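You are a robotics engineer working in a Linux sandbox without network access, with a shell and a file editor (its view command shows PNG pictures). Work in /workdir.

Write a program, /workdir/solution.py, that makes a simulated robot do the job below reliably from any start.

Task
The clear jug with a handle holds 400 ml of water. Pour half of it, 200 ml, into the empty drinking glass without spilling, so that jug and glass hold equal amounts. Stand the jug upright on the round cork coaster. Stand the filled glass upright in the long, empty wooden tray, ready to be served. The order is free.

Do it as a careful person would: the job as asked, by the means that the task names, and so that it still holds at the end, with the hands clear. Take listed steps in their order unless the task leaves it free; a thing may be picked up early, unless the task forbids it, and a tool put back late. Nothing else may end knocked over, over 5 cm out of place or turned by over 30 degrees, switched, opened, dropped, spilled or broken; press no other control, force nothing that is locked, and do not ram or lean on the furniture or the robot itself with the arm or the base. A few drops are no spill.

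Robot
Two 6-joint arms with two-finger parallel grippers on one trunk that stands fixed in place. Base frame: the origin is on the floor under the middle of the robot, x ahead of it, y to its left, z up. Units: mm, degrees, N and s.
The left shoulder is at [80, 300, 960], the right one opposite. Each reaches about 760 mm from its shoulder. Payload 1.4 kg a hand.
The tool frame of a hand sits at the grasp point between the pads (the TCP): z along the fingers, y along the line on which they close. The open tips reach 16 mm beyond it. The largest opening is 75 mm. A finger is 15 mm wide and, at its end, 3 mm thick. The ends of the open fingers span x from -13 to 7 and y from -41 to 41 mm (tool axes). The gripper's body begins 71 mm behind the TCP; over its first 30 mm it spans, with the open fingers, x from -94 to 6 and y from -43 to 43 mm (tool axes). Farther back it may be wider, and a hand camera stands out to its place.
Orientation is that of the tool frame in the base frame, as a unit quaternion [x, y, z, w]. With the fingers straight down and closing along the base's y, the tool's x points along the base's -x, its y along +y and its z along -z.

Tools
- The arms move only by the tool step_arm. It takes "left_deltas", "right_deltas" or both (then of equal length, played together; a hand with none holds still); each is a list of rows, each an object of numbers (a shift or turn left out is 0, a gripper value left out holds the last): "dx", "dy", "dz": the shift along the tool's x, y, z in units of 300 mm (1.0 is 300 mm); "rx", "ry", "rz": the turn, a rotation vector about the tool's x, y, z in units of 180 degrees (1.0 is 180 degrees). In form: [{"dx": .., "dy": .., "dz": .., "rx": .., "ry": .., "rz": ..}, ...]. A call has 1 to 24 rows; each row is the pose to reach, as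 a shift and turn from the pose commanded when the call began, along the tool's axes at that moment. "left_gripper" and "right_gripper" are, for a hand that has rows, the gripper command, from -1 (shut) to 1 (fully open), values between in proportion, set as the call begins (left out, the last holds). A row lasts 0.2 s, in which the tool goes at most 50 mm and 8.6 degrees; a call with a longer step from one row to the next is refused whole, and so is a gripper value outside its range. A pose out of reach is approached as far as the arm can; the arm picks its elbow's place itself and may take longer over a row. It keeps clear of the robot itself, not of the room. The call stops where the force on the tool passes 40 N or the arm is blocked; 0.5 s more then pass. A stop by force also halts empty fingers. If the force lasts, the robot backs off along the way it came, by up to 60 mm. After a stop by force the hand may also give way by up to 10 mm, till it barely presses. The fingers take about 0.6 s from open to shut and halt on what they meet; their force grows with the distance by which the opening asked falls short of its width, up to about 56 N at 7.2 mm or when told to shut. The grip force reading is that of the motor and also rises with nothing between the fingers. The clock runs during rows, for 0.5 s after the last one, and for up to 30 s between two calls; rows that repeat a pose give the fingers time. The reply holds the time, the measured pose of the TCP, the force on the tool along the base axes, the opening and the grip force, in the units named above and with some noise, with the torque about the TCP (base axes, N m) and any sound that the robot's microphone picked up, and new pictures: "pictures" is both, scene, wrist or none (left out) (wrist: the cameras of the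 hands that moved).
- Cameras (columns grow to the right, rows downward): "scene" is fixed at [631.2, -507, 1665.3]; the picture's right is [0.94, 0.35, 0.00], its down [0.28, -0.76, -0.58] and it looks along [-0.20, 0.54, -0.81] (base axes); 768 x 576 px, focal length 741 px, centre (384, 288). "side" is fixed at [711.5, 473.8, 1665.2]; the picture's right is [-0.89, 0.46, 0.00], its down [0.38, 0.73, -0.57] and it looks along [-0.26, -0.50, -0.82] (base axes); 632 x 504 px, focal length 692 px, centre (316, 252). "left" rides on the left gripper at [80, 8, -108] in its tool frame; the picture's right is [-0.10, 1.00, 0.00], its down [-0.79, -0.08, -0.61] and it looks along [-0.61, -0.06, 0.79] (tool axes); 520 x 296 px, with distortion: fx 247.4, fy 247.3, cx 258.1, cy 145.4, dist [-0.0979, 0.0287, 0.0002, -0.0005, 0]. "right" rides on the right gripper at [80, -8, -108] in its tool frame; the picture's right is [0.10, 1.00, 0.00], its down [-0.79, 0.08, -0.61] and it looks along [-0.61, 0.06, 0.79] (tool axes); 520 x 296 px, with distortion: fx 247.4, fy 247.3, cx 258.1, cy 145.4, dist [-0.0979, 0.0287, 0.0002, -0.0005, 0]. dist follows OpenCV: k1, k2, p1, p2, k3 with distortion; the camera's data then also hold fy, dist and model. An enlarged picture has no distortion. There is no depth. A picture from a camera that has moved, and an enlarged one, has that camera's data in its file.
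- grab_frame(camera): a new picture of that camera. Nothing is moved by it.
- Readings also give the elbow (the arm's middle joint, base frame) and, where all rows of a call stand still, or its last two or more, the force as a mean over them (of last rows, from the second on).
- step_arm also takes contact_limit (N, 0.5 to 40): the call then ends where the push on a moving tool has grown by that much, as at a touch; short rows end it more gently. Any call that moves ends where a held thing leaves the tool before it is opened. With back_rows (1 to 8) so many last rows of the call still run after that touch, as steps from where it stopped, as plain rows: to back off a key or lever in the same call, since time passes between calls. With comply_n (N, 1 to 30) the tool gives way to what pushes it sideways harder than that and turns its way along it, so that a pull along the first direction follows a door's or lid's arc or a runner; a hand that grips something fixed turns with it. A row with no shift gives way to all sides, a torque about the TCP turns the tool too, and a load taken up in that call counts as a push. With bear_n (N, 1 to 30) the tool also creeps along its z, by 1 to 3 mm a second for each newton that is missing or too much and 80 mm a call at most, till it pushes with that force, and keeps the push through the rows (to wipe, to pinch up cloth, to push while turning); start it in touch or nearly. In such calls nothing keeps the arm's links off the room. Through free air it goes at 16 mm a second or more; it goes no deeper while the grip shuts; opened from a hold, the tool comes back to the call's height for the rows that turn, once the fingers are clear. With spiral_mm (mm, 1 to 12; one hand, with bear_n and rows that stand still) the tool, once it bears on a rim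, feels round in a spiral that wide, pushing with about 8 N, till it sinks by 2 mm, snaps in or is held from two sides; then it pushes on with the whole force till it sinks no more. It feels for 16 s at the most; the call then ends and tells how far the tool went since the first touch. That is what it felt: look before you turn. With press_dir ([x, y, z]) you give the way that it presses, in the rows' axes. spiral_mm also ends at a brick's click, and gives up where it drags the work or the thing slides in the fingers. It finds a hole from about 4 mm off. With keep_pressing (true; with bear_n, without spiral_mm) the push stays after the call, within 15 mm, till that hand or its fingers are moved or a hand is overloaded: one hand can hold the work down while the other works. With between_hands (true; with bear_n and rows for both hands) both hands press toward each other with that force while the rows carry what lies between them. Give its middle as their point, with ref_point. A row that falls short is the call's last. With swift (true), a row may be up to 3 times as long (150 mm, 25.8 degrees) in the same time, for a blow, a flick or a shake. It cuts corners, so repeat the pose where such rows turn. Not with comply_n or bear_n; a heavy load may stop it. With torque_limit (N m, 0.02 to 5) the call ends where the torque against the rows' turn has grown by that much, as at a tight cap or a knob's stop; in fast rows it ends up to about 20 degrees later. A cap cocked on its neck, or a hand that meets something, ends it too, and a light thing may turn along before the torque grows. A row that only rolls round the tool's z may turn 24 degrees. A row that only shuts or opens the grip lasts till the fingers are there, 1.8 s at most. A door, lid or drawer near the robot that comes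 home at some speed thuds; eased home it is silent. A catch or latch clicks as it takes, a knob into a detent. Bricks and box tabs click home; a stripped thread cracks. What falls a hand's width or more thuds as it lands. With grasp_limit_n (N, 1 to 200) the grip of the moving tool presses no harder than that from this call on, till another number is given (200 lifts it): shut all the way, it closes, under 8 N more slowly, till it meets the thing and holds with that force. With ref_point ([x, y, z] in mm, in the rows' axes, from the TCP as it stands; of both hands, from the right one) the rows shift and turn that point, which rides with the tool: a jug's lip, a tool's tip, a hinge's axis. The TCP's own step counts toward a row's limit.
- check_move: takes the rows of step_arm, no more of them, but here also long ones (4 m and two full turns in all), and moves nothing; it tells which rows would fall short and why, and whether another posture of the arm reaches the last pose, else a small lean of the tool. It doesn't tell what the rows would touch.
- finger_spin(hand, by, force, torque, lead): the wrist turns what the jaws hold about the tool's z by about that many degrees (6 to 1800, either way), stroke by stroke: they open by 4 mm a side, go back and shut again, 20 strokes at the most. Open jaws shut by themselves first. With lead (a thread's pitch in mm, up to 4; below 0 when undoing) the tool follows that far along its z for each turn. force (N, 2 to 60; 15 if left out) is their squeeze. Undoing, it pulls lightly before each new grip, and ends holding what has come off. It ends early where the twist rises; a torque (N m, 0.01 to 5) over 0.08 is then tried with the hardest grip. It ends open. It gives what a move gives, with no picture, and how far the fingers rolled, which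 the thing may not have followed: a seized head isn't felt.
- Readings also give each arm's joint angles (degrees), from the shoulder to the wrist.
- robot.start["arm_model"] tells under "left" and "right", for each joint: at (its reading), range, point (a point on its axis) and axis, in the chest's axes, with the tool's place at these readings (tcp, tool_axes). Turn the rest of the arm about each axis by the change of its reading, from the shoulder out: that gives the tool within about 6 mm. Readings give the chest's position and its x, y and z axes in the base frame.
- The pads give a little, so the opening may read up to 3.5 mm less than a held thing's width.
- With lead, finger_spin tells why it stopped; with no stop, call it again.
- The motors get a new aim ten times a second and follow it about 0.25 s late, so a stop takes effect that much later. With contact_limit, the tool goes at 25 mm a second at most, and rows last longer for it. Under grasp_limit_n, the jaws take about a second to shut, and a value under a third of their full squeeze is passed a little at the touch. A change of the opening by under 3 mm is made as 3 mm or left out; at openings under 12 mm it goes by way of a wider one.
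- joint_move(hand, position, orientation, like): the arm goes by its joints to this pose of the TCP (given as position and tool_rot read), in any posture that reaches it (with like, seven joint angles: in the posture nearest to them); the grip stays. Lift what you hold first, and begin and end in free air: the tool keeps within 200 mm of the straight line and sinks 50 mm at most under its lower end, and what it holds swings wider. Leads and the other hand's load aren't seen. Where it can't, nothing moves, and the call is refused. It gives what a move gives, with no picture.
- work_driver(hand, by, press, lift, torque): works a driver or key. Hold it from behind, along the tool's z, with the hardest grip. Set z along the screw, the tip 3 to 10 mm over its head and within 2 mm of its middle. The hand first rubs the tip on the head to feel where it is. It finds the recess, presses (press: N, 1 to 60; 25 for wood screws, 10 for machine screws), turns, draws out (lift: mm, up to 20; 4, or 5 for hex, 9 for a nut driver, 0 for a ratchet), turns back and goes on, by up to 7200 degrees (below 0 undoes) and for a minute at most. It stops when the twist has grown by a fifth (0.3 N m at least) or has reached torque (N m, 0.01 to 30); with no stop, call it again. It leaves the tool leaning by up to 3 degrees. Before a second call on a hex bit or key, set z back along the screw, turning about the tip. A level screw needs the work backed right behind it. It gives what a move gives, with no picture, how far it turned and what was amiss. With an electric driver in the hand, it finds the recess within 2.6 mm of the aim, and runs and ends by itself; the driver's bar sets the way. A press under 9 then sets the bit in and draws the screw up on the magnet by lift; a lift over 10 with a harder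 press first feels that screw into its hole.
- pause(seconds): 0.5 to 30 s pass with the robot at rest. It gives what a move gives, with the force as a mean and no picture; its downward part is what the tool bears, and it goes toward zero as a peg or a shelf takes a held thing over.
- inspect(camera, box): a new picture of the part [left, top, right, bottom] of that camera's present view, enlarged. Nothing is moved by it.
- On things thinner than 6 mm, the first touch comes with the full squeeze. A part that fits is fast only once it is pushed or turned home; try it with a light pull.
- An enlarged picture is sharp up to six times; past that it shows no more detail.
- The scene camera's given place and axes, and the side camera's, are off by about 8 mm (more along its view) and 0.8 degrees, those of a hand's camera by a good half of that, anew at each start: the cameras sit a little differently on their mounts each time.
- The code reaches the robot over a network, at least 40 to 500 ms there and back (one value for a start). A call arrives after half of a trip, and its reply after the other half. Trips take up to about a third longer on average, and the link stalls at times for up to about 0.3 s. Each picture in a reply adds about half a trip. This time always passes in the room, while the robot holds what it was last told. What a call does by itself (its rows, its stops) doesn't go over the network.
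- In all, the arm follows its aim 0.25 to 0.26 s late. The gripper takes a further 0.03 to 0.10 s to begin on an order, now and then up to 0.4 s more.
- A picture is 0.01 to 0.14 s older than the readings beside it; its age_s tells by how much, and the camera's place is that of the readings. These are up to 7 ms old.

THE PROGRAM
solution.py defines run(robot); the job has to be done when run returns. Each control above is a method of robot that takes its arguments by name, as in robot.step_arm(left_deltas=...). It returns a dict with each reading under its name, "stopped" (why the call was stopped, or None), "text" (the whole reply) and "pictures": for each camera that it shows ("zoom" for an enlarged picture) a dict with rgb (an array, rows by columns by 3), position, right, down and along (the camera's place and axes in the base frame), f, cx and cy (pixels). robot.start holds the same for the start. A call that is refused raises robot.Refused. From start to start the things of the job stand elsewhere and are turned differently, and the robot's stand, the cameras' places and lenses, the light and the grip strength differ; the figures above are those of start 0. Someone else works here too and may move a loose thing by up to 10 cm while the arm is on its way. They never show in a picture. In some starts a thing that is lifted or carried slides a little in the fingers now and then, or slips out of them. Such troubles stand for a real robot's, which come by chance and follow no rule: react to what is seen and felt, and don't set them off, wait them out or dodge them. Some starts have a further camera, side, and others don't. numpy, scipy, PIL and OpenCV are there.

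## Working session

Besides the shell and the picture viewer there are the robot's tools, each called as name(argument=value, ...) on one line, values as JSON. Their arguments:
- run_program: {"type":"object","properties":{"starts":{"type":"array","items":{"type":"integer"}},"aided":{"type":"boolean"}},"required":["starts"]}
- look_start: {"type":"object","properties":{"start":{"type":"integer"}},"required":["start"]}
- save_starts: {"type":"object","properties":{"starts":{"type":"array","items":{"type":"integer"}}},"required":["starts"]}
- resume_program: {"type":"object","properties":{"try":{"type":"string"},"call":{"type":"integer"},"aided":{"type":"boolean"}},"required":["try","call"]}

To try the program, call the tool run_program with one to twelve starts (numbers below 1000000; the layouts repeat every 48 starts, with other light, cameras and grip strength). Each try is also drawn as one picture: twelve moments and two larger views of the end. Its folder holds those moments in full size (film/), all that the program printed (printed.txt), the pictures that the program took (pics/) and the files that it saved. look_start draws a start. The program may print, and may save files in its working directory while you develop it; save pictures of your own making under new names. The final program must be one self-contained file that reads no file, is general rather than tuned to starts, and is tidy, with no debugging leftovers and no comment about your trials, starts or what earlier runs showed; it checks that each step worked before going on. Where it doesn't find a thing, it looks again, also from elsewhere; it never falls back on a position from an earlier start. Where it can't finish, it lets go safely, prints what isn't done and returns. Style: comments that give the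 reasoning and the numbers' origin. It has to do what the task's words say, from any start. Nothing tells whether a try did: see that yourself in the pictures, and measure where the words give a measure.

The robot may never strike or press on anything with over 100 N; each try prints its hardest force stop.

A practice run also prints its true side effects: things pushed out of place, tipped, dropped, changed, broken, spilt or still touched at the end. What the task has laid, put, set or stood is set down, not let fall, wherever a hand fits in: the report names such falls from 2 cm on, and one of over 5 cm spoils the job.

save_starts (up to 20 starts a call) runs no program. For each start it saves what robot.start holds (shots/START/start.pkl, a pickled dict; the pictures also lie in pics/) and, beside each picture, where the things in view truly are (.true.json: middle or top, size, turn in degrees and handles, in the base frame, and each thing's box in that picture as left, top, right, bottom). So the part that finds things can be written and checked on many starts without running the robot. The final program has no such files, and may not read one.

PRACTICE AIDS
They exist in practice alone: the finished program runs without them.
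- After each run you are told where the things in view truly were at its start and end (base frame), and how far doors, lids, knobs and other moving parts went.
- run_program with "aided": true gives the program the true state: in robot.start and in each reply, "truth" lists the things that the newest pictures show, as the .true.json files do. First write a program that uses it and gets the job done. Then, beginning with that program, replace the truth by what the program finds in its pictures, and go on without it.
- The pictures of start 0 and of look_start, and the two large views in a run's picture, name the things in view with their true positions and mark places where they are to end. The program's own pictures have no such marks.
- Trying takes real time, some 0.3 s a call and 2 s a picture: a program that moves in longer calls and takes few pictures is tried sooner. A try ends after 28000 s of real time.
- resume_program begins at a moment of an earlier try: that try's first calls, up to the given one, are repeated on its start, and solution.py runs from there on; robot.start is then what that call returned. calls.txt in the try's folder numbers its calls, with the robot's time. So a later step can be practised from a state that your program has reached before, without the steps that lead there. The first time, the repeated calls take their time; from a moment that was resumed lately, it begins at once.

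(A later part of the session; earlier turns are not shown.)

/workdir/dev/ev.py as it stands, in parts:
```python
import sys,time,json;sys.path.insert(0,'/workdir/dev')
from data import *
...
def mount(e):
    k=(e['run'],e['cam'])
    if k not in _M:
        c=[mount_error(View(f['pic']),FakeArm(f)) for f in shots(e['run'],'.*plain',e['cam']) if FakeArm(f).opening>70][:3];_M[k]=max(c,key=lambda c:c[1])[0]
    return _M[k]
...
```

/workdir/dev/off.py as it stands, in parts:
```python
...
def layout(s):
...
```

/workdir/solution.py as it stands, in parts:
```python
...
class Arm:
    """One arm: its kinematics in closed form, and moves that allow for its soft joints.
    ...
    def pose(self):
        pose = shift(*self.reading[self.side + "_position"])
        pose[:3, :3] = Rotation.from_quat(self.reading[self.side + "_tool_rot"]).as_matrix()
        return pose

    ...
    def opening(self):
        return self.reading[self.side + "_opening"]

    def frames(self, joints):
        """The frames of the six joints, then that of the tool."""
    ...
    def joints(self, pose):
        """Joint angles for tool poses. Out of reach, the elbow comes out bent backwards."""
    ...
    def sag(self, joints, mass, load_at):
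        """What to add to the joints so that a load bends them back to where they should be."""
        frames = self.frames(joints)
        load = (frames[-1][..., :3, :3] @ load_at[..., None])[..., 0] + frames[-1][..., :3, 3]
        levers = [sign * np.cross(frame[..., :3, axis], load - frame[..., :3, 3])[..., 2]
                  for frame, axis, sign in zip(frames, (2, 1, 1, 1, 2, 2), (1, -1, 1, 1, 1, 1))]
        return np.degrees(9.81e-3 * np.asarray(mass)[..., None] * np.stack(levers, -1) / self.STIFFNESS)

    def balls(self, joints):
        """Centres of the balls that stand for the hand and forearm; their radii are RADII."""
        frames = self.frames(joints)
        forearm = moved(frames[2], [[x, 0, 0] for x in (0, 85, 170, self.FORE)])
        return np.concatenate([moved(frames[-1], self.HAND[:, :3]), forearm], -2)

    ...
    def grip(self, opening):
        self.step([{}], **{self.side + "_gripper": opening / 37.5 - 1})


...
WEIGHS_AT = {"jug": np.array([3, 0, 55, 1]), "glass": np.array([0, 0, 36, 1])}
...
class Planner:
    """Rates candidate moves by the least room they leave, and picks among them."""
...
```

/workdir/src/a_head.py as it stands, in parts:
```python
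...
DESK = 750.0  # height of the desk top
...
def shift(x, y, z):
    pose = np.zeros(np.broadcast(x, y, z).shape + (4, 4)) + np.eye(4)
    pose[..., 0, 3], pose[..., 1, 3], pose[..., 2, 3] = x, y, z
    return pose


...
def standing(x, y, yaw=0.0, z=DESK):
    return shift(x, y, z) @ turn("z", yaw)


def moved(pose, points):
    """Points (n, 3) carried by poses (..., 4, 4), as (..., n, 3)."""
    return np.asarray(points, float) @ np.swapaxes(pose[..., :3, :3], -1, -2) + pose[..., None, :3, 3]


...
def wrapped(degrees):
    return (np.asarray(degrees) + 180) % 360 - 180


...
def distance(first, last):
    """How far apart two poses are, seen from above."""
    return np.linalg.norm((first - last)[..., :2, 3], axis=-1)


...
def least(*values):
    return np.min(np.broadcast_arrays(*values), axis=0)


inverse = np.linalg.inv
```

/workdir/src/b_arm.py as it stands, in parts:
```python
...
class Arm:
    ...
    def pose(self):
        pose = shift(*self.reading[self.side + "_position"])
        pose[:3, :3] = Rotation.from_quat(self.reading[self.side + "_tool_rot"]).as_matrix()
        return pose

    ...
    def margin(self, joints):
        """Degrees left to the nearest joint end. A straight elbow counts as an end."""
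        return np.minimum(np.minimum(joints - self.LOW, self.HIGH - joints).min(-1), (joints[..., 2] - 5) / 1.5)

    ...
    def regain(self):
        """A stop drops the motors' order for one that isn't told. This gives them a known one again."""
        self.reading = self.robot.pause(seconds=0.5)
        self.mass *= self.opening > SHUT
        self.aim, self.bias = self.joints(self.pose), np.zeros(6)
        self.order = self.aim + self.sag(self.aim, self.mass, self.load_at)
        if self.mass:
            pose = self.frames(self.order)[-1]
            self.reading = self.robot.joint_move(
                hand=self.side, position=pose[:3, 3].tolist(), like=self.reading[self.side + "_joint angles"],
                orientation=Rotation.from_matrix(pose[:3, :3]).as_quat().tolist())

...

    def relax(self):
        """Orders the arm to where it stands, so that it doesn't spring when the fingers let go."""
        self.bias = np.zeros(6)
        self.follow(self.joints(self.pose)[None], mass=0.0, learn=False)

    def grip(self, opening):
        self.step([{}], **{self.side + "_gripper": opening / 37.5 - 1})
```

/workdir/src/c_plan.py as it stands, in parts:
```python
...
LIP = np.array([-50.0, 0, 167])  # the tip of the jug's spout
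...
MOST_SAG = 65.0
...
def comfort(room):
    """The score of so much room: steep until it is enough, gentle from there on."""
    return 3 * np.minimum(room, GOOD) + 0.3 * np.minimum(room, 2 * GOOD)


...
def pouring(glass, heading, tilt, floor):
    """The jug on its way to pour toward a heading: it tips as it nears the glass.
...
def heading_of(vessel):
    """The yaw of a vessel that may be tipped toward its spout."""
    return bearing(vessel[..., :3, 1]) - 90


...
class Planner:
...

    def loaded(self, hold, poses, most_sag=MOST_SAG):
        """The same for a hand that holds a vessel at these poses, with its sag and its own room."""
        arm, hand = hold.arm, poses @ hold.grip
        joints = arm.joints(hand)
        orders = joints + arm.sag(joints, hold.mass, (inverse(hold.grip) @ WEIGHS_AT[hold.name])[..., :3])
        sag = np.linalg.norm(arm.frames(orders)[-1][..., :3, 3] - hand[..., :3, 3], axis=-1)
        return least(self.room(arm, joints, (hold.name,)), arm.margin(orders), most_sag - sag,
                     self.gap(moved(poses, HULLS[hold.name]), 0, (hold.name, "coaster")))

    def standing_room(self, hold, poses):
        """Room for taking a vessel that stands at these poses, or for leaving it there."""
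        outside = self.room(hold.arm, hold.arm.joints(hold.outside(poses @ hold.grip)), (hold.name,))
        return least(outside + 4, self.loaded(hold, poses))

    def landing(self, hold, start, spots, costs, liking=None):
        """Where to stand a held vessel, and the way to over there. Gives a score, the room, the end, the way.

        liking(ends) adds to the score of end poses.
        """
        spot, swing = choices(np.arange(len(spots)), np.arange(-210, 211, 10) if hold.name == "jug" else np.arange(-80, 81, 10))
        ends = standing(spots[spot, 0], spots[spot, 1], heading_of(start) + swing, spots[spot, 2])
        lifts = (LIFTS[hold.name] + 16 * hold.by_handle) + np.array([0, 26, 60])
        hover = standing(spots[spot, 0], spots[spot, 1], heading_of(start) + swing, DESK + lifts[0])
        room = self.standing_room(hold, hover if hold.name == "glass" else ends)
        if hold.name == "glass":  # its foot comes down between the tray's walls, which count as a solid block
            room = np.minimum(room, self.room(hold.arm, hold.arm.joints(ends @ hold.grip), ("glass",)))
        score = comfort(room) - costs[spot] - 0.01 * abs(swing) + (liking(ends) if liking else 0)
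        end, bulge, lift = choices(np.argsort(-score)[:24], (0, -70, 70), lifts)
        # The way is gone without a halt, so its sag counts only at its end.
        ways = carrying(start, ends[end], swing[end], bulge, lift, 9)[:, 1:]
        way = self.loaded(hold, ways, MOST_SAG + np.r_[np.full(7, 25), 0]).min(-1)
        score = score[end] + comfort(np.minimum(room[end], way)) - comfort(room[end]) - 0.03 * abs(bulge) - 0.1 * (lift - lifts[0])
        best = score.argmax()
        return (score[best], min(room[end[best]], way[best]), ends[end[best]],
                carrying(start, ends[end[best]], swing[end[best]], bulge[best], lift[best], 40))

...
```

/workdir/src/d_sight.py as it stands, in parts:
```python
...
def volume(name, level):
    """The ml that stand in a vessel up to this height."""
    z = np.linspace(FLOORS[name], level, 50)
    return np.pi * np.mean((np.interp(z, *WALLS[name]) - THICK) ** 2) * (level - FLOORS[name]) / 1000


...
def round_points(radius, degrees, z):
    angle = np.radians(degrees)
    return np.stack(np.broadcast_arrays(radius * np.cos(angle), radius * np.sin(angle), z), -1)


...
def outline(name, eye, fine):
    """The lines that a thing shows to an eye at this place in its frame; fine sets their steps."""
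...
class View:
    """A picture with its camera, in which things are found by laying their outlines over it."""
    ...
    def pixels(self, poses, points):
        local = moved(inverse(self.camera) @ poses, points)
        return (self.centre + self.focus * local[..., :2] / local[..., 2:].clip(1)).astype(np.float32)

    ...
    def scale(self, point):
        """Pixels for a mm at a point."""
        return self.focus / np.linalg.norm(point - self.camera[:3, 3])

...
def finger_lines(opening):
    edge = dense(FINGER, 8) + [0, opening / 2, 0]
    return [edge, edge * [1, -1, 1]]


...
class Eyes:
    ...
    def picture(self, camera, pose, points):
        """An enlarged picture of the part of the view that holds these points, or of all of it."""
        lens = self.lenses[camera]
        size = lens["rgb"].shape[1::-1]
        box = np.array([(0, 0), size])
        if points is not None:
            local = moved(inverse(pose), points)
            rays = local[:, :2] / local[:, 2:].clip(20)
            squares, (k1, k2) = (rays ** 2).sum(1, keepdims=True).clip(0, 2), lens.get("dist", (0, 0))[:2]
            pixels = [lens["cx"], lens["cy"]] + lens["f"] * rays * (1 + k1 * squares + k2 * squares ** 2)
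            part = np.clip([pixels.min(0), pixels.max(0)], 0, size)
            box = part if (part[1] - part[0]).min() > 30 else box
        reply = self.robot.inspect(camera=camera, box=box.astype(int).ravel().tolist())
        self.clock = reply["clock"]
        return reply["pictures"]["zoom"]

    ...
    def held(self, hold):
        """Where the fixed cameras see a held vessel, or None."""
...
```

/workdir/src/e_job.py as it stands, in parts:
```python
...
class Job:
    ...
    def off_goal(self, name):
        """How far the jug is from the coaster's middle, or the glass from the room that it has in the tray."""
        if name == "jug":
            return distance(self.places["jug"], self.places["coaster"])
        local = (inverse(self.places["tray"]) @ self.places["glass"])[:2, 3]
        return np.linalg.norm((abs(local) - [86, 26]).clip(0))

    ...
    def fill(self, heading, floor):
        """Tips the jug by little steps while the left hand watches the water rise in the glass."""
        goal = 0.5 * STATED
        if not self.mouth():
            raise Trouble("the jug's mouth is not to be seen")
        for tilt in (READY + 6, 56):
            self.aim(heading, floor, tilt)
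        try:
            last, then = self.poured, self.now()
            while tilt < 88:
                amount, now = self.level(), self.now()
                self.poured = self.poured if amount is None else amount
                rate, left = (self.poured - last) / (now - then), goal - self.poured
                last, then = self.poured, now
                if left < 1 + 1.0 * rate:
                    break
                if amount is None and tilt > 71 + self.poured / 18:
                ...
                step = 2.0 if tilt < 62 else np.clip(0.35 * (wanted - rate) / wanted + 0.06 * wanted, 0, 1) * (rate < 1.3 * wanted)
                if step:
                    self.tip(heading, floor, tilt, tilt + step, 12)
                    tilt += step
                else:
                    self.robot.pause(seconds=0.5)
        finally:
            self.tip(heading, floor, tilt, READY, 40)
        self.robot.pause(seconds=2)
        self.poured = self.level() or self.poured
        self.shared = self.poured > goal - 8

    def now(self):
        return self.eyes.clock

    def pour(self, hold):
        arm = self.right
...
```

```bash
cd /workdir; python - <<'E'
p='src/c_plan.py';s=open(p).read()
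s=s.replace('''    def loaded(self, hold, poses, most_sag=MOST_SAG):''','''    def loaded(self, hold, poses, most_sag=MOST_SAG, skip=()):''')
s=s.replace('''(hold.name, "coaster")))''','''(hold.name, "coaster", *skip)))''')
s=s.replace('''        return least(outside + 4, self.loaded(hold, poses))''','''        return least(outside + 4, self.loaded(hold, poses, skip=["tray"] * (hold.name == "glass")))''')
a=s.index('        hover = standing(spots');b=s.index('        score = comfort(room) - costs')
s=s[:a]+'''        hovers = shift(0, 0, DESK + lifts[0] - spots[spot, 2]) @ ends
        room = np.minimum(self.standing_room(hold, ends), self.loaded(hold, hovers))
'''+s[b:]
s=s.replace('np.arange(-80, 81, 10))','np.arange(-100, 101, 10))')
open(p,'w').write(s)
E
cd dev; python off.py | cut -c1-170
```

```text
0 h-428 [p45 r32 lift26 sw-80] h23 pour 90 42 r18 back r23 lift42 sw70 serve l p23 r15 lift62 sw50 [-48   0] routes [6, 8, 19] t4
1 h9 [p45 r29 lift26 sw40] h23 pour 102 42 r17 back r23 lift42 sw70 serve l p35 r21 lift62 sw30 [-12   0] routes [8, 19, 19] t3
2 h-530 [p52 r26 lift26 sw-60] h23 pour 93 42 r19 back r16 lift42 sw60 serve l p26 r14 lift62 sw40 [12  0] routes [8, 11, 18] t4
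3 h-131 [p45 r26 lift26 sw170] h22 pour 75 42 r18 back r20 lift42 sw80 serve r p26 r11 lift62 sw20 [60  0] routes [3, 3, 8] t5
4 h-716 [p45 r30 lift26 sw-80] h23 pour 81 42 r17 back r23 lift42 sw0 serve r p30 r14 lift62 sw-59 [48  0] routes [8, 13, 14] t3
5 h-420 [p45 r30 lift26 sw150] h-16 [p45 r27 lift26 sw40] h18 pour 93 42 r19 back r12 lift42 sw70 serve l p35 r22 lift62 sw40 [-36   0] routes [8, 13, 19] t5
6 h-454 [p45 r33 lift26 sw-120] h23 pour 87 42 r19 back r22 lift42 sw60 serve r p35 r15 lift62 sw-20 [0 0] routes [8, 17, 19] t4
7 h-509 [p52 r16 lift26 sw160] h20 pour 105 42 r19 back r18 lift42 sw50 serve l p35 r19 lift62 sw10 [12  0] routes [7, 8, 9] t3
8 h-161 [p52 r24 lift26 sw140] h23 pour 102 42 r19 back r16 lift42 sw30 serve l p42 r22 lift62 sw10 [24  0] routes [8, 17, 17] t3
9 h12 pour 111 42 r20 back r18 lift42 sw40 serve r p35 r17 lift62 sw-40 [0 0] routes [8, 18, 19] t2
10 h-516 [p45 r30 lift26 sw-110] h23 pour 99 42 r18 back r23 lift42 sw40 serve l p20 r8 lift62 sw59 [-12   0] routes [3, 8, 14] t3
11 h-109 [p52 r25 lift26 sw-60] h22 pour 87 42 r17 back r19 lift42 sw50 serve r p26 r12 lift62 sw20 [72  0] routes [8, 14, 18] t4
12 h-58 [p45 r29 lift26 sw-30] h18 pour 87 68 r12 back r12 lift102 sw40 serve r p35 r17 lift62 sw10 [-24   0] routes [8, 17, 19] t4
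13 h-462 [p45 r24 lift26 sw110] h17 pour 90 42 r18 back r23 lift42 sw-20 serve l p23 r11 lift62 sw40 [-60   0] routes [5, 8, 14] t3
14 h-7 [p52 r25 lift26 sw30] h23 pour 84 42 r14 back r23 lift42 sw50 serve r p30 r13 lift62 sw-59 [0 0] routes [8, 14, 18] t4
15 h-27 [p60 r21 lift26 sw-10] h23 pour 99 42 r19 back r23 lift42 sw-30 serve l p30 r22 lift62 sw20 [24  0] routes [8, 8, 18] t3
16 h-531 [p52 r32 lift26 sw-60] h18 pour 90 42 r14 back r18 lift42 sw70 serve l p26 r12 lift62 sw20 [-36   0] routes [8, 9, 18] t4
17 h-495 [p45 r18 lift26 sw-110] h19 pour 90 42 r19 back r23 lift42 sw50 serve l p26 r20 lift62 sw30 [-24   0] routes [7, 8, 11] t4
18 h0 [p60 r30 lift26 sw70] h23 pour 87 42 r18 back r17 lift42 sw80 serve r p42 r15 lift62 sw30 [0 0] routes [8, 15, 18] t4
19 h17 pour 105 42 r20 back r23 lift42 sw40 serve l p30 r16 lift62 sw-10 [36  0] routes [8, 15, 20] t3
20 h0 [p52 r26 lift26 sw40] h23 pour 111 42 r20 back r20 lift42 sw40 serve l p42 r20 lift62 sw70 [0 0] routes [8, 18, 20] t4
21 h16 pour 87 42 r18 back r22 lift42 sw70 serve l p30 r15 lift62 sw20 [0 0] routes [8, 15, 28] t3
22 h-390 [p52 r25 lift26 sw80] h16 pour 105 42 r20 back r17 lift42 sw50 serve l p26 r16 lift62 sw10 [24  0] routes [-1, 8, 12] t3
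23 h-49 [p52 r24 lift26 sw110] h23 pour 96 42 r16 back r15 lift42 sw30 serve l p35 r20 lift62 sw30 [0 0] routes [8, 17, 18] t4
24 h-31 [p52 r22 lift26 sw130] h17 pour 93 42 r17 back r12 lift42 sw50 serve l p42 r21 lift62 sw0 [-24   0] routes [8, 14, 18] t4
25 h-481 [p60 r17 lift26 sw-130] h20 pour 81 42 r17 back r23 lift42 sw60 serve r p26 r11 lift62 sw-50 [-12  12] routes [8, 10, 12] t3
26 h-429 [p52 r21 lift26 sw-150] h16 pour 96 42 r19 back r17 lift42 sw50 serve r p30 r12 lift62 sw-20 [0 0] routes [8, 12, 13] t4
27 h-52 [p45 r29 lift26 sw150] h23 pour 96 42 r19 back r16 lift42 sw70 serve l p42 r19 lift62 sw0 [0 0] routes [8, 19, 19] t4
28 h-55 [p45 r33 lift26 sw130] h21 pour 75 42 r17 back r20 lift42 sw70 serve l p20 r10 lift62 sw40 [-60   0] routes [3, 3, 8] t3
29 h-108 [p45 r29 lift26 sw150] h18 pour 93 42 r17 back r18 lift42 sw70 serve l p26 r19 lift62 sw50 [48  0] routes [8, 16, 19] t4
30 h17 pour 90 68 r18 back r19 lift42 sw70 serve r p42 r22 lift62 sw-10 [0 0] routes [8, 28, 28] t3
31 h5 [p45 r26 lift26 sw30] h19 pour 78 42 r18 back r15 lift42 sw60 serve r p35 r17 lift62 sw10 [0 0] routes [8, 14, 14] t5
32 h15 pour 99 42 r20 back r13 lift42 sw50 serve l p42 r20 lift62 sw40 [36  0] routes [8, 13, 19] t3
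33 h11 pour 96 42 r18 back r23 lift42 sw60 serve l p30 r12 lift62 sw20 [0 0] routes [8, 11, 26] t3
34 h-559 [p52 r20 lift26 sw-40] h23 pour 87 42 r20 back r21 lift42 sw60 serve l p35 r21 lift62 sw40 [-36   0] routes [8, 12, 21] t3
35 h-4 [p45 r27 lift26 sw20] h23 pour 102 42 r18 back r23 lift42 sw30 serve l p42 r20 lift62 sw-10 [0 0] routes [8, 18, 20] t3
```

```bash
cd /workdir; ls runs/022_start1/pics | head -12; df -h . | tail -1; du -sh runs; cat > dev/trace.py <<'E'


# ---- development tracing (not part of the final program)
import pickle as _pk
np.set_printoptions(precision=1,suppress=True,linewidth=200,legacy='1.25')
_N={'jug':'water jug','glass':'tumbler','coaster':'coaster','tray':'string tray'}
_S=dict(n=0,t=0,truth=[],cam='',pic=0);_fits=[];_f=open('log.txt','w')
def _log(*a): print('%3d %5.1f'%(_S['n'],_S['t']),*a,file=_f,flush=True)
class _Counted:
    def __init__(s,robot): s.robot=robot;s.start=robot.start;s.Refused=robot.Refused
    def __getattr__(s,k):
        def f(**kw):
            _S['n']+=1;r=getattr(s.robot,k)(**kw);_S['t']=r.get('clock',_S['t'])
            if k=='inspect': _S.update(truth=r.get('truth',[]),cam=kw['camera'],pic=_S['n'])
            for l in r['text'].split('\n'):
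                if 'reach' in l or 'sound' in l or 'heard' in l: _log('!!',l[:200])
            if r['stopped']: _log('!! STOP',r['stopped'])
            return r
        return f
def _err(name,pose,truth):
    for t in truth:
        if t['name']==_N[name] and 'centre' in t:
            c=moved(pose,[{'jug':[18,0,84],'glass':[0,0,46],'coaster':[0,0,3],'tray':[0,0,20]}[name]])[0]
            return 'err %s tilt %.0f/%s'%((c-t['centre']).round().astype(int),np.degrees(np.arccos(min(1,pose[2,2]))),t['tilt'])+(' yaw %.0f'%wrapped(heading_of(pose)-t['yaw']) if name=='jug' else '')
    return ''
def _wrap(cls,m,after=None,before=None):
    g=getattr(cls,m)
    def f(*a,**k):
        if before: before(*a,**k)
        r=g(*a,**k)
        if after: after(r,*a,**k)
        return r
    setattr(cls,m,f)
_wrap(View,'__init__',lambda r,s,*a:s.__dict__.update(_n=_S['pic'],_truth=_S['truth'],_cam=_S['cam']))
def _fit(r,s,name,guess,aside,*a):
    _fits.append(dict(n=s._n,cam=s._cam,name=name,guess=guess,args=(aside,*a),pose=r[0],rating=r[1],camera=s.camera.copy(),truth=s._truth,free=np.packbits(s.free)))
    _log('    fit',s._n,s._cam,name,'%.2f'%r[1],'s%.1f'%s.scale(r[0][:3,3]),'from guess',(r[0]-guess)[:3,3].round().astype(int),_err(name,r[0],s._truth))
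_wrap(View,'fit',_fit)
_wrap(Eyes,'survey',lambda r,s,*a:_log('  survey',{k:(*v[:2,3].round().astype(int),) for k,v in r.items()},'of',len(a[1]),'off',*s.offsets.values()))
_wrap(Eyes,'calibrate',lambda r,s,arm:_log('  mount',arm.side,s.mount_errors[arm][0],'%.2f'%s.mount_errors[arm][1]))
_wrap(Job,'locate',lambda r,s,arm,name,g,d:_log('  locate',name,'%.2f'%r[2],(r[0]-g)[:3,3].round().astype(int),_err(name,r[0],_S['truth'])))
def _water(r,s,name,pose):
    z,c=r;c=c.copy();o=[]
    for _ in range(2): i=c.argmax();o.append('%.1f:%.2f (%.0f ml)'%(z[i],c[i],volume(name,z[i])));c[abs(z-z[i])<4]=-1
    _log('  water',name,*o,[t['tilt'] for t in s._truth if t['name']=='water jug'])
_wrap(View,'water',_water)
def _mouth(r,s):
    J=s.hold.pose;G=s.places['glass'];F=standing(*G[:2,3],heading_of(J)+180)
    _log('  mouth',r,'lip',moved(inverse(F)@J,[LIP])[0].round(),'tilt %.1f roll %.1f'%(np.degrees(np.arccos(J[2,2])),np.degrees(J[2,1])))
_wrap(Job,'mouth',_mouth)
_wrap(Job,'tip',lambda r,s,h,f,a,b,*k:_log('  tip %.1f'%b,'read %.1f'%np.degrees(np.arccos(s.hold.pose[2,2])),'lip',(moved(s.hold.pose,[LIP])-moved(pouring(s.places['glass'],h,b,f),[LIP]))[0].round()))
_wrap(Job,'sight',lambda r,s:_log('  sight foot',s.hold.pose[:3,3].round(),'tilt %.0f'%np.degrees(np.arccos(s.hold.pose[2,2]))))
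_wrap(Job,'take',lambda r,s,h:_log('took',h.arm.opening),lambda s,h:_log('TAKE',h.name,h.arm.side,'handle' if h.by_handle else 'pitch %.0f'%np.degrees(np.arcsin(-h.grip[2,2]))))
_wrap(Planner,'landing',lambda r,s,h,st,sp,*a:h.arm.mass and _log('  landing room %.0f'%r[1],r[2][:3,3].round(),'lift',r[3][-1][2,3]-750))
_wrap(Planner,'route',lambda r,s,arm,p:s.room(arm,r).min()<6 and _log('  route room %.0f'%s.room(arm,r).min()))
for _m in('clear','deliver','fill','seek','withdraw'): _wrap(Job,_m,None,lambda s,*a,m=_m:_log(m.upper()))
_wrap(Job,'survey',lambda r,s:_log('SURVEYED off goal %.0f %.0f'%(s.off_goal('jug'),s.off_goal('glass')),'fills',np.round(s.fills),'poured %.0f'%s.poured))
_wrap(Trouble,'__init__',lambda r,s,*a:_log('TROUBLE',*a))
_run=run
def run(robot):
    try: _run(_Counted(robot))
    finally: _pk.dump(_fits,open('fits.pkl','wb'))
E
cat > dev/mk.sh <<'E'
#!/bin/sh
cd /workdir; cat src/a_head.py src/b_arm.py src/c_plan.py src/d_sight.py src/e_job.py "$@" > solution.py; python -m py_compile solution.py && wc -l solution.py
E
chmod +x dev/mk.sh; dev/mk.sh dev/trace.py
```

```text
000_left.json
000_left.png
000_right.json
000_right.png
000_scene.json
000_scene.png
000_side.json
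000_side.png
006_zoom.json
006_zoom.png
007_zoom.json
007_zoom.png
/dev/vda        252G  2.1G   80G   3% /
471M	runs
1315 solution.py
```

run_program(starts=[5], aided=true)

```text
start 5: the program crashed; ended at 12 s after 7 calls; force stops 0; side effects: none; picture: runs/023_start5/film.png
truly, at the start (base frame, mm): water jug middle [567.0, -125.0, 834.0], turned 143.0 degrees; tumbler middle [437.0, 26.0, 796.0], turned 142.0 degrees; coaster top [300.0, -153.0, 756.0], turned -99.0 degrees; string tray top [678.0, 58.0, 754.0], turned -5.0 degrees; practice notebook middle [420.0, 350.0, 758.0], turned -84.0 degrees; pencil middle [390.0, 465.0, 756.0], turned 7.0 degrees; coaster middle [300.0, -153.0, 753.0], turned -99.0 degrees; computer mouse middle [680.0, 295.0, 771.0], turned -80.0 degrees; desk lamp arm middle [627.0, 355.0, 1181.0], turned to 0.1 degrees (shut -25.0, open 30.0); mahogany ukulele middle [427.0, 770.0, 789.0], turned -26.0 degrees; string tray middle [678.0, 58.0, 770.0], turned -5.0 degrees; desk pad middle [544.0, 654.0, 751.0], turned -90.0 degrees; keyboard middle [705.0, 565.0, 765.0], turned -86.0 degrees
truly, at the end (base frame, mm): water jug middle [567.0, -125.0, 834.0], turned 143.0 degrees; tumbler middle [437.0, 26.0, 796.0], turned 142.0 degrees; coaster top [300.0, -153.0, 756.0], turned -99.0 degrees; string tray top [678.0, 58.0, 754.0], turned -5.0 degrees; pencil middle [390.0, 465.0, 756.0], turned 7.0 degrees; mahogany ukulele middle [427.0, 770.0, 789.0], turned -26.0 degrees; practice notebook middle [420.0, 350.0, 758.0], turned -84.0 degrees; mahogany ukulele g string middle [416.0, 784.0, 818.0], slid to 0.0 (shut 0.0, open 3.0); mahogany ukulele c string middle [426.0, 779.0, 818.0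], slid to 0.0 (shut 0.0, open 3.0); mahogany ukulele e string middle [436.0, 774.0, 818.0], slid to 0.0 (shut 0.0, open 3.0); mahogany ukulele a string middle [446.0, 769.0, 818.0], slid to 0.0 (shut 0.0, open 3.0); desk pad middle [544.0, 654.0, 751.0], turned -90.0 degrees; felt pick middle [301.0, 871.0, 754.0], turned -90.0 degrees
truly, parts that move: desk lamp arm turns from -25 (shut) to 30 (open) degrees: 0.1 at the start, 0.1 to 0.1 on the way, 0.1 at the end; mahogany ukulele g string slides from 0 (shut) to 3 (open) mm: 0 at the start, 0 to 0 on the way, 0 at the end; mahogany ukulele c string slides from 0 (shut) to 3 (open) mm: 0 at the start, 0 to 0 on the way, 0 at the end; mahogany ukulele e string slides from 0 (shut) to 3 (open) mm: 0 at the start, 0 to 0 on the way, 0 at the end; mahogany ukulele a string slides from 0 (shut) to 3 (open) mm: 0 at the start, 0 to 0 on the way, 0 at the end
Traceback (most recent call last):
  File "solution.py", line 1314, in run
    try: _run(_Counted(robot))
         ~~~~^^^^^^^^^^^^^^^^^
  File "solution.py", line 1245, in run
    job.survey()
    ~~~~~~~~~~^^
  File "solution.py", line 1283, in f
    r=g(*a,**k)
  File "solution.py", line 941, in survey
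    found = self.eyes.survey(self.places, names, True)
  File "solution.py", line 1283, in f
    r=g(*a,**k)
  File "solution.py", line 863, in survey
    wides[camera] = self.fixed(camera)
                    ~~~~~~~~~~^^^^^^^^
  File "solution.py", line 816, in fixed
    return View(self.picture(camera, View(self.lenses[camera], offset).camera, points), offset)
                ~~~~~~~~~~~~^^^^^^^^^^^^^^^^^^^^^^^^^^^^^^^^^^^^^^^^^^^^^^^^^^^^^^^^^^
  File "solution.py", line 811, in picture
    self.clock = reply["clock"]
                 ~~~~~^^^^^^^^^
KeyError: 'clock'
```

```bash
cd /workdir; python - <<'E'
p='/workdir/src/d_sight.py';s=open(p).read()
s=s.replace('''        reply = self.robot.inspect(camera=camera, box=box.astype(int).ravel().tolist())
        self.clock = reply["clock"]
        return reply["pictures"]["zoom"]''','''        return self.robot.inspect(camera=camera, box=box.astype(int).ravel().tolist())["pictures"]["zoom"]''')
open(p,'w').write(s)
p='/workdir/src/b_arm.py';s=open(p).read()
s=s.replace("        self.reading = self.robot.pause(seconds=0.5)\n","        self.wait(0.5)\n")
s=s.replace('''    def relax(self):''','''    def wait(self, seconds):
        self.reading = self.robot.pause(seconds=seconds)

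    def relax(self):''')
open(p,'w').write(s)
p='/workdir/src/e_job.py';s=open(p).read()
s=s.replace("self.robot.pause(seconds=0.5)","self.right.wait(0.5)").replace("self.robot.pause(seconds=2)","self.right.wait(2)")
s=s.replace('''    def now(self):
        return self.eyes.clock

''','').replace("self.now()",'self.right.reading["clock"]')
s=s.replace("last, then = self.poured, self.right.reading[\"clock\"]\n            while","last, then = self.poured, 0.0\n            while")
open(p,'w').write(s)
E
dev/mk.sh dev/trace.py; wc -l src/*
```

```text
1313 solution.py
   76 src/a_head.py
  154 src/b_arm.py
  277 src/c_plan.py
  381 src/d_sight.py
  363 src/e_job.py
 1251 total
```

run_program(starts=[5], aided=true)

```text
start 5: the program crashed; ended at 21 s after 12 calls; force stops 0; side effects: none; picture: runs/024_start5/film.png
truly, at the start (base frame, mm): water jug middle [567.0, -125.0, 834.0], turned 143.0 degrees; tumbler middle [437.0, 26.0, 796.0], turned 142.0 degrees; coaster top [300.0, -153.0, 756.0], turned -99.0 degrees; string tray top [678.0, 58.0, 754.0], turned -5.0 degrees; practice notebook middle [420.0, 350.0, 758.0], turned -84.0 degrees; pencil middle [390.0, 465.0, 756.0], turned 7.0 degrees; coaster middle [300.0, -153.0, 753.0], turned -99.0 degrees; computer mouse middle [680.0, 295.0, 771.0], turned -80.0 degrees; desk lamp arm middle [627.0, 355.0, 1181.0], turned to 0.1 degrees (shut -25.0, open 30.0); mahogany ukulele middle [427.0, 770.0, 789.0], turned -26.0 degrees; string tray middle [678.0, 58.0, 770.0], turned -5.0 degrees; desk pad middle [544.0, 654.0, 751.0], turned -90.0 degrees; keyboard middle [705.0, 565.0, 765.0], turned -86.0 degrees
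truly, at the end (base frame, mm): water jug middle [567.0, -125.0, 834.0], turned 143.0 degrees; tumbler middle [437.0, 26.0, 796.0], turned 142.0 degrees; coaster top [300.0, -153.0, 756.0], turned -99.0 degrees; string tray top [678.0, 58.0, 754.0], turned -5.0 degrees; pencil middle [390.0, 465.0, 756.0], turned 7.0 degrees; mahogany ukulele middle [427.0, 770.0, 789.0], turned -26.0 degrees; practice notebook middle [420.0, 350.0, 758.0], turned -84.0 degrees; mahogany ukulele g string middle [416.0, 784.0, 818.0], slid to 0.0 (shut 0.0, open 3.0); mahogany ukulele c string middle [426.0, 779.0, 818.0], slid to 0.0 (shut 0.0, open 3.0); mahogany ukulele e string middle [436.0, 774.0, 818.0], slid to 0.0 (shut 0.0, open 3.0); mahogany ukulele a string middle [446.0, 769.0, 818.0], slid to 0.0 (shut 0.0, open 3.0); desk pad middle [544.0, 654.0, 751.0], turned -90.0 degrees; felt pick middle [301.0, 871.0, 754.0], turned -90.0 degrees
truly, parts that move: desk lamp arm turns from -25 (shut) to 30 (open) degrees: 0.1 at the start, 0.1 to 0.1 on the way, 0.1 at the end; mahogany ukulele g string slides from 0 (shut) to 3 (open) mm: 0 at the start, 0 to 0 on the way, 0 at the end; mahogany ukulele c string slides from 0 (shut) to 3 (open) mm: 0 at the start, 0 to 0 on the way, 0 at the end; mahogany ukulele e string slides from 0 (shut) to 3 (open) mm: 0 at the start, 0 to 0 on the way, 0 at the end; mahogany ukulele a string slides from 0 (shut) to 3 (open) mm: 0 at the start, 0 to 0 on the way, 0 at the end
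Traceback (most recent call last):
  File "solution.py", line 1312, in run
    try: _run(_Counted(robot))
         ~~~~^^^^^^^^^^^^^^^^^
  File "solution.py", line 1243, in run
    job.survey()
    ~~~~~~~~~~^^
  File "solution.py", line 1281, in f
    r=g(*a,**k)
  File "solution.py", line 944, in survey
    for name in self.uncovered():
                ~~~~~~~~~~~~~~^^
  File "solution.py", line 937, in uncovered
    return THINGS[covered:]
           ~~~~~~^^^^^^^^^^
TypeError: slice indices must be integers or None or have an __index__ method
```

```bash
cd /workdir; cat runs/024_start5/log.txt | cut -c1-150
```

```text
  2   4.2 CLEAR
  7  11.5     fit 7 scene coaster 1.19 s0.6 from guess [ 4 -3  4] 
  7  11.5     fit 7 scene coaster 0.33 s0.7 from guess [1 2 0] 
  7  11.5     fit 7 scene coaster 0.30 s0.7 from guess [-4  2  0] 
  7  11.5     fit 7 scene coaster 0.26 s0.6 from guess [ 1  0 -2] 
  7  11.5     fit 7 scene coaster 0.22 s0.7 from guess [ 0  0 -1] 
  8  11.5     fit 8 side coaster 1.10 s0.5 from guess [2 3 4] 
  8  11.5     fit 8 side coaster 0.32 s0.7 from guess [2 2 2] 
  8  11.5     fit 8 side coaster 0.27 s0.7 from guess [ 2 -1  2] 
  8  11.5     fit 8 side coaster 0.27 s0.7 from guess [1 3 4] 
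  8  11.5     fit 8 side coaster 0.24 s0.7 from guess [-3  1  5] 
  8  11.5     fit 7 scene tray 1.02 s0.7 from guess [-3  3  1] 
  8  11.5     fit 7 scene tray 0.85 s0.7 from guess [ 6 26  2] 
  8  11.5     fit 7 scene tray 0.41 s0.7 from guess [ 0 -5  1] 
  8  11.5     fit 7 scene tray 0.91 s0.7 from guess [21 -5  0] 
  8  11.5     fit 7 scene tray 0.73 s0.7 from guess [-34   2   2] 
  8  11.5     fit 8 side tray 0.98 s0.7 from guess [2 1 0] 
  8  11.5     fit 8 side tray 0.55 s0.7 from guess [-4  4  0] 
  8  11.5     fit 8 side tray 0.76 s0.7 from guess [-30   2   2] 
  8  11.5     fit 8 side tray 0.34 s0.7 from guess [0 6 2] 
  8  11.5     fit 8 side tray 0.33 s0.7 from guess [ 3 -2  0] 
  8  11.5     fit 7 scene jug 0.52 s0.7 from guess [0 2 1] err [9 4 1] tilt 1/0 yaw -3
  8  11.5     fit 7 scene jug 0.38 s0.7 from guess [1 2 3] err [-158 -102    3] tilt 1/0 yaw 85
  8  11.5     fit 7 scene jug 0.20 s0.6 from guess [-3  0  0] err [-230  -31    0] tilt 0/0 yaw -17
  8  11.5     fit 7 scene jug 0.22 s0.7 from guess [ 1 -1  3] err [ 68 -44   3] tilt 0/0 yaw -48
  8  11.5     fit 7 scene jug 0.16 s0.6 from guess [ 2 -2  0] err [-254  -16    0] tilt 0/0 yaw -25
  9  11.5     fit 9 scene jug 0.59 s1.9 from guess [0 0 0] err [9 3 0] tilt 1/0 yaw -2
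  9  11.5     fit 8 side jug 0.61 s0.6 from guess [1 2 5] err [10  4  5] tilt 1/0 yaw -2
  9  11.5     fit 8 side jug 0.32 s0.7 from guess [ 1 -2 -5] err [63 74 -5] tilt 1/0 yaw 65
  9  11.5     fit 8 side jug 0.31 s0.6 from guess [-3 -1  4] err [23 29  4] tilt 1/0 yaw 24
  9  11.5     fit 8 side jug 0.33 s0.6 from guess [-1 -3  0] err [-95 140   0] tilt 0/0 yaw -99
  9  11.5     fit 8 side jug 0.19 s0.6 from guess [ 0 -1  0] err [65 37  1] tilt 1/0 yaw 139
 10  11.5     fit 10 side jug 0.49 s1.7 from guess [4 6 3] err [10  5  3] tilt 1/0 yaw -1
 10  11.5     fit 7 scene glass 0.22 s0.7 from guess [ 0 -1  0] err [ 163 -172    0] tilt 0/0
 10  11.5     fit 7 scene glass 0.36 s0.6 from guess [-4  1 -1] err [10  5 -1] tilt 1/0
 10  11.5     fit 7 scene glass 0.21 s0.7 from guess [-3  2 -2] err [341  16  -2] tilt 1/0
 10  11.5     fit 7 scene glass 0.19 s0.7 from guess [ 2 -3 -3] err [ 135 -130   -3] tilt 1/0
 10  11.5     fit 7 scene glass 0.19 s0.7 from guess [-1 -1 -2] err [342 -17  -2] tilt 0/0
 11  11.5     fit 11 scene glass 0.55 s3.2 from guess [-1  1 -1] err [ 9  5 -1] tilt 0/0
 11  11.5     fit 8 side glass 0.60 s0.6 from guess [4 4 6] err [12  8  6] tilt 0/0
 11  11.5     fit 8 side glass 0.27 s0.6 from guess [ 3  2 -1] err [ 161 -138   -1] tilt 1/0
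 11  11.5     fit 8 side glass 0.18 s0.7 from guess [ 1 -1  0] err [199 -82   0] tilt 0/0
 11  11.5     fit 8 side glass 0.21 s0.7 from guess [-1 -2 -1] err [342  42  -1] tilt 0/0
 11  11.5     fit 8 side glass 0.19 s0.6 from guess [-3 -1  0] err [ 120 -207    0] tilt 0/0
 12  11.5     fit 12 side glass 0.53 s2.8 from guess [0 0 0] err [8 4 0] tilt 0/0
 12  11.5   survey {'coaster': (307, -146), 'tray': (689, 59), 'jug': (589, -133), 'glass': (446, 31)} of 4 off [0. 0. 0.] [15.2 17.7  0. ]
```

```bash
cd /workdir; sed -i 's/return THINGS\[covered:\]/return THINGS[1:] if covered else THINGS/' src/e_job.py; cat > dev/mock.py <<'E'
"""Stand-in robot for smoke tests: python mock.py start [event...]; events: call:move:name:dx:dy, call:slip, call:stop, blind:name, noside"""
import sys,os,pickle,json,time
os.makedirs('/tmp/mock%d'%os.getpid(),exist_ok=True);os.chdir('/tmp/mock%d'%os.getpid())
exec(open('/workdir/solution.py').read())
sys.path.insert(0,'/workdir/dev')
from off import layout
class Mock:
    class Refused(Exception): pass
    def __init__(s,start,events):
        s.start,s.P=layout(start);s.ev=[e.split(':') for e in events];s.n=0;s.t=0;s.water=0;s.spill=0
        if ['noside'] in s.ev: s.start['pictures'].pop('side')
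        s.A={k:Arm(s,k) for k in('left','right')};s.q={k:a.order for k,a in s.A.items()};s.op={k:75 for k in s.A};s.held=None
        s.mount={k:inverse(a.pose)@View(s.start['pictures'][k]).camera for k,a in s.A.items()};s.pose={k:a.pose for k,a in s.A.items()};s.pl=Planner(list(s.A.values()),s.P);s.worst=99
    def rest(s,name,p):
        if name=='jug': return 756 if distance(p,s.P['coaster'])<50 else 750
        return 754 if (abs((inverse(s.P['tray'])@p)[:2,3])<[121,61]).all() else 750
    def settle(s,k):
        a=s.A[k];s.pose[k]=a.frames(s.q[k])[-1]
        if s.held and s.held[0]==k:
            _,name,g=s.held;m={'jug':.72-s.water/1000,'glass':.22+s.water/1000}[name];at=(inverse(g)@WEIGHS_AT[name])[:3]
            for f in np.linspace(1,0,41):
                q=s.q[k]
                for _ in range(4): q=s.q[k]-a.sag(q,m*f,at)
                s.pose[k]=a.frames(q)[-1];s.P[name]=s.pose[k]@inverse(g)
                if s.P[name][2,3]>=s.rest(name,s.P[name]): break
    def flow(s,dt):
        s.t+=dt;J=s.P['jug'];tilt=np.degrees(np.arccos(min(1,J[2,2])))
        for _ in range(int(dt*20)):
            d=max(0,(tilt-64)*18-s.water-s.spill)/1.5/20
            if np.linalg.norm(moved(J,[LIP])[0,:2]-s.P['glass'][:2,3])<30: s.water+=d
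            else: s.spill+=d
    def drop(s):
        k,name,g=s.held;p=s.P[name];print('   mock: released',name,'height %.0f'%(p[2,3]-s.rest(name,p)),'t %.0f'%s.t);s.P[name]=standing(*p[:2,3],heading_of(p),s.rest(name,p));s.held=None
    def reply(s,stopped=None):
        r=dict(stopped=stopped,text='',clock=s.t,pictures={})
        for k in s.A: r.update({k+'_position':s.pose[k][:3,3].tolist(),k+'_tool_rot':Rotation.from_matrix(s.pose[k][:3,:3]).as_quat(),k+'_opening':s.op[k],k+'_joint angles':[0]*7})
        return r
    def tick(s):
        s.n+=1;now=time.process_time();s.flow(0.2+min(30,now-getattr(s,'cpu',now)));out=None
        for e in s.ev:
            if e[0].isdigit() and int(e[0])<=s.n and e[1]=='move': s.P[e[2]]=shift(float(e[3]),float(e[4]),0)@s.P[e[2]];e[0]='x';print('   mock: moved',e[2])
    def step_arm(s,**kw):
        s.tick();k='left' if 'left_deltas' in kw else 'right';a=s.A[k];base=a.frames(s.q[k])[-1];last=base;stopped=None;rows=kw[k+'_deltas'];assert 1<=len(rows)<=24
        if k+'_gripper' in kw:
            w=(kw[k+'_gripper']+1)*37.5;assert -1e-9<=w<=75+1e-9
            if s.held and s.held[0]==k and w>20: s.drop()
            s.op[k]=w
            if w<1:
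                for name in('jug','glass'):
                    p=(inverse(s.P[name])@s.pose[k])[:3,3]
                    if abs(np.hypot(*p[:2])-38)<15 and -25<p[2]-HEIGHTS[name]<3: s.held=(k,name,inverse(s.P[name])@s.pose[k]);s.op[k]=8
                    if name=='jug' and np.linalg.norm(p-[80,6,98])<14: s.held=(k,name,inverse(s.P[name])@s.pose[k]);s.op[k]=15
        for i,row in enumerate(rows):
            T=shift(*[300*row.get(c,0) for c in('dx','dy','dz')]);T[:3,:3]=Rotation.from_rotvec([np.pi*row.get(c,0) for c in('rx','ry','rz')]).as_matrix();T=base@T;d=inverse(last)@T
            if np.linalg.norm(d[:3,3])>50 or np.degrees(Rotation.from_matrix(d[:3,:3]).magnitude())>8.6: raise s.Refused('long row')
            last=T;s.q[k]=a.joints(T);s.settle(k);s.flow(.2)
            gap=s.pl.gap(a.balls(a.joints(s.pose[k])),Arm.RADII,[n for n in('jug','glass') if np.linalg.norm((inverse(s.P[n])@s.pose[k])[:3,3]-[0,0,100])<150])
            if gap<min(s.worst,0): s.worst=gap;print('   mock: touch',s.n,round(float(gap)))
            for e in s.ev:
                if e[0].isdigit() and int(e[0])<=s.n and i>=len(rows)//2 and len(rows)>2:
                    if e[1]=='slip' and s.held and s.held[0]==k: s.drop();s.op[k]=0;stopped='left the tool';e[0]='x'
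                    if e[1]=='stop': stopped='blocked';e[0]='x'
            if stopped: s.q[k]=a.joints(s.pose[k]);s.settle(k);break
        s.flow(.5);s.cpu=time.process_time();return s.reply(stopped)
    def pause(s,seconds): s.tick();s.flow(seconds);s.cpu=time.process_time();return s.reply()
    def joint_move(s,hand,position,orientation,like):
        s.tick();T=shift(*position);T[:3,:3]=Rotation.from_quat(orientation).as_matrix();s.q[hand]=s.A[hand].joints(T);s.settle(hand);return s.reply()
    def inspect(s,camera,box):
        s.tick();p=dict(s.start['pictures'][camera]);h,w=p['rgb'].shape[:2];z=min(w/(box[2]-box[0]),h/(box[3]-box[1]))
        p.update(f=p['f']*z,cx=w/2+z*(p['cx']-(box[0]+box[2])/2),cy=h/2+z*(p['cy']-(box[1]+box[3])/2))
        if camera in s.A: C=s.pose[camera]@s.mount[camera];p.update(right=C[:3,0],down=C[:3,1],along=C[:3,2],position=C[:3,3])
        v=View(p,np.array({'scene':[15,-10,0],'side':[-5,12,0]}.get(camera,0)));im=np.full((h,w,3),70,np.uint8)
        def line(P,l,c=(190,190,190),fill=False):
            if (moved(inverse(v.camera)@P,l)[:,2]<20).any(): return
            u=[(v.pixels(P,l)*16).astype(np.int32)];cv2.fillPoly(im,u,c,cv2.LINE_AA,4) if fill else cv2.polylines(im,u,False,c,1,cv2.LINE_AA,4)
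        for name in('coaster','tray','jug','glass'):
            if ['blind',name] in s.ev and camera not in s.A: continue
            P=s.P[name];L=outline(name,v.eye(P),3)
            if name in('coaster','tray'): line(P,L[0],(170,125,75),True)
            for l in L: line(P,l)
            if name in FLOORS and P[2,2]>.99:
                z=np.arange(FLOORS[name],90,.1);lv=np.interp(s.water if name=='glass' else 400-s.water-s.spill,[volume(name,k) for k in z],z);line(P,round_points(np.interp(lv,*WALLS[name])-THICK,np.arange(0,361,6),lv))
        if camera in s.A:
            for l in finger_lines(s.op[camera]): line(s.pose[camera],l,(0,0,0))
        p['rgb']=(im+np.random.normal(0,4,im.shape)).clip(0,255).astype(np.uint8);s.cpu=time.process_time()
        return dict(stopped=None,text='',pictures={'zoom':p})
m=Mock(int(sys.argv[1]),sys.argv[2:]);t=time.time();run(m)
print('end: calls',m.n,'t %.0f'%m.t,'cpu %.0f'%(time.time()-t),'water %.0f spill %.0f'%(m.water,m.spill),'jug off %.0f'%distance(m.P['jug'],m.P['coaster']),'glass',(inverse(m.P['tray'])@m.P['glass'])[:2,3].round(),os.getcwd())
E
dev/mk.sh dev/trace.py; python dev/mock.py 5 2>&1 | tail -12
```

```text
1313 solution.py
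Trouble: the jug has been moved.
Trouble: the jug has been moved.
Trouble: the jug has been moved.
Trouble: the jug has been moved.
Trouble: the jug has been moved.
Trouble: the jug has been moved.
Trouble: the jug has been moved.
Trouble: the jug has been moved.
Trouble: the jug has been moved.
Trouble: the jug has been moved.
Not done: the water is not shared; the jug is not on the coaster; the glass is not in the tray.
end: calls 173 t 270 cpu 42 water 0 spill 0 jug off 282 glass [-237.  -53.] /tmp/mock4094
```

```bash
cd /workdir; grep -v "    fit [0-9]* s" /tmp/mock4094/log.txt | head -30 | cut -c1-170
```

```text
  2   4.2 CLEAR
 12  11.5   survey {'coaster': (282, -143), 'tray': (661, 71), 'jug': (566, -126), 'glass': (422, 36)} of 4 off [0. 0. 0.] [-20.3  24.    0. ]
 12  11.5 SURVEYED off goal 285 152 fills [] poured 0
 12  11.5 TAKE jug right pitch 60
 14  26.3   mount right [ 0.1  0.8 -0.3] 1.32
 15  26.3     fit 15 right jug 1.01 s1.0 from guess [12 -8  2] 
 15  26.3   locate jug 1.01 [12 -8  2] 
 15  26.3   water jug 74.2:1.08 (410 ml) 70.2:0.76 (388 ml) []
 16  26.3   survey {'coaster': (282, -143), 'tray': (661, 71), 'jug': (564, -127), 'glass': (422, 39)} of 4 off [0. 0. 0.] [-20.3  24.    0. ]
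 17  28.7   route room -2
 20  32.2     fit 20 right jug 0.50 s1.3 from guess [ 2 -2 -2] 
 20  32.2   locate jug 0.50 [ 5 -2 -2] 
 23  36.0     fit 23 right jug 0.55 s1.4 from guess [-1  0  0] 
 23  36.0   locate jug 0.55 [-1  1  0] 
 23  36.0 TROUBLE the jug has been moved
 23  36.0 CLEAR
 23  36.0 WITHDRAW
 24  38.5   route room -11
 27  43.7   survey {'coaster': (290, -148), 'tray': (669, 65), 'jug': (573, -132), 'glass': (427, 31)} of 4 off [ 8.3 -5.4  0. ] [-12.   18.6   0. ]
 27  43.7 SURVEYED off goal 283 155 fills [410.] poured 0
 27  43.7 TAKE jug right pitch 60
 28  49.7   mount right [ 0.1  0.8 -0.3] 1.32
 29  49.7     fit 29 right jug 1.01 s1.0 from guess [ 6 -2  2] 
 29  49.7   locate jug 1.01 [3 0 0] 
 29  49.7   water jug 73.0:1.08 (403 ml) 69.0:0.50 (380 ml) []
 30  49.7   survey {'coaster': (290, -148), 'tray': (669, 65), 'jug': (572, -132), 'glass': (427, 31)} of 4 off [ 8.3 -5.4  0. ] [-12.   18.6   0. ]
 31  52.0   route room -2
 34  55.4     fit 34 right jug 0.51 s1.3 from guess [ 9 -5  0] 
 34  55.4   locate jug 0.51 [ 6 -3 -1] 
 37  58.9     fit 37 right jug 0.56 s1.3 from guess [-1  0  1] 
```

```bash
cd /workdir; cat >> dev/trace.py <<'E'
def _follow(r,s,path,**k):
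    d=(s.pose-s.target)[:3,3]
    if np.linalg.norm(d)>14 or s.margin(s.order)<2: _log('    off aim',s.side,d.round(),'aim',s.aim.round(),'order',s.order.round())
_wrap(Arm,'follow',lambda r,s,path,**k:_follow(r,s,path))
E
sed -i 's/if after: after(r,\*a,\*\*k)/if after: after(r,*a) if m!="follow" else after(r,*a[:2])/' dev/trace.py; dev/mk.sh dev/trace.py; timeout 25 python dev/mock.py 5 2>&1 | tail -2; grep -v "    fit [0-9]* s" $(ls -dt /tmp/mock*|head -1)/log.txt | head -20 | cut -c1-170
```

```text
1317 solution.py
  2   4.2 CLEAR
 12  11.5   survey {'coaster': (282, -143), 'tray': (661, 71), 'jug': (566, -126), 'glass': (422, 36)} of 4 off [0. 0. 0.] [-20.3  24.1   0. ]
 12  11.5 SURVEYED off goal 285 152 fills [] poured 0
 12  11.5 TAKE jug right pitch 60
 14  25.7   mount right [ 0.1  0.8 -0.2] 1.33
 15  25.7     fit 15 right jug 1.01 s1.0 from guess [12 -8  2] 
 15  25.7   locate jug 1.01 [12 -7  2] 
 15  25.7   water jug 74.2:1.07 (410 ml) 70.2:0.72 (388 ml) []
 16  25.7   survey {'coaster': (282, -143), 'tray': (661, 71), 'jug': (564, -127), 'glass': (419, 36)} of 4 off [0. 0. 0.] [-20.3  24.1   0. ]
 17  28.0   route room -2
 18  30.1     off aim right [12.  5.  2.] aim [ 22.  30.   7. 104. -29.  71.] order [ 22.  30.   7. 101. -29.  71.]
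 19  31.4     off aim right [12.  5.  2.] aim [ 22.  30.   7. 104. -29.  71.] order [ 22.  30.   7. 101. -29.  71.]
 20  31.4     fit 20 right jug 0.51 s1.3 from guess [ 2 -1  0] 
 20  31.4   locate jug 0.51 [ 3 -1  0] 
 21  33.7     off aim right [ 13.   5. -44.] aim [ 21.  24.  -6. 110. -28.  70.] order [ 21.  24.   5. 101. -28.  70.]
 22  35.0     off aim right [ 13.   5. -44.] aim [ 21.  24.  -6. 110. -28.  70.] order [ 21.  24.   5. 101. -28.  70.]
 23  35.0     fit 23 right jug 0.56 s1.3 from guess [ 1 -1 -2] 
 23  35.0   locate jug 0.56 [ 1 -1 -2] 
 23  35.0 TROUBLE the jug has been moved
 23  35.0 CLEAR
```

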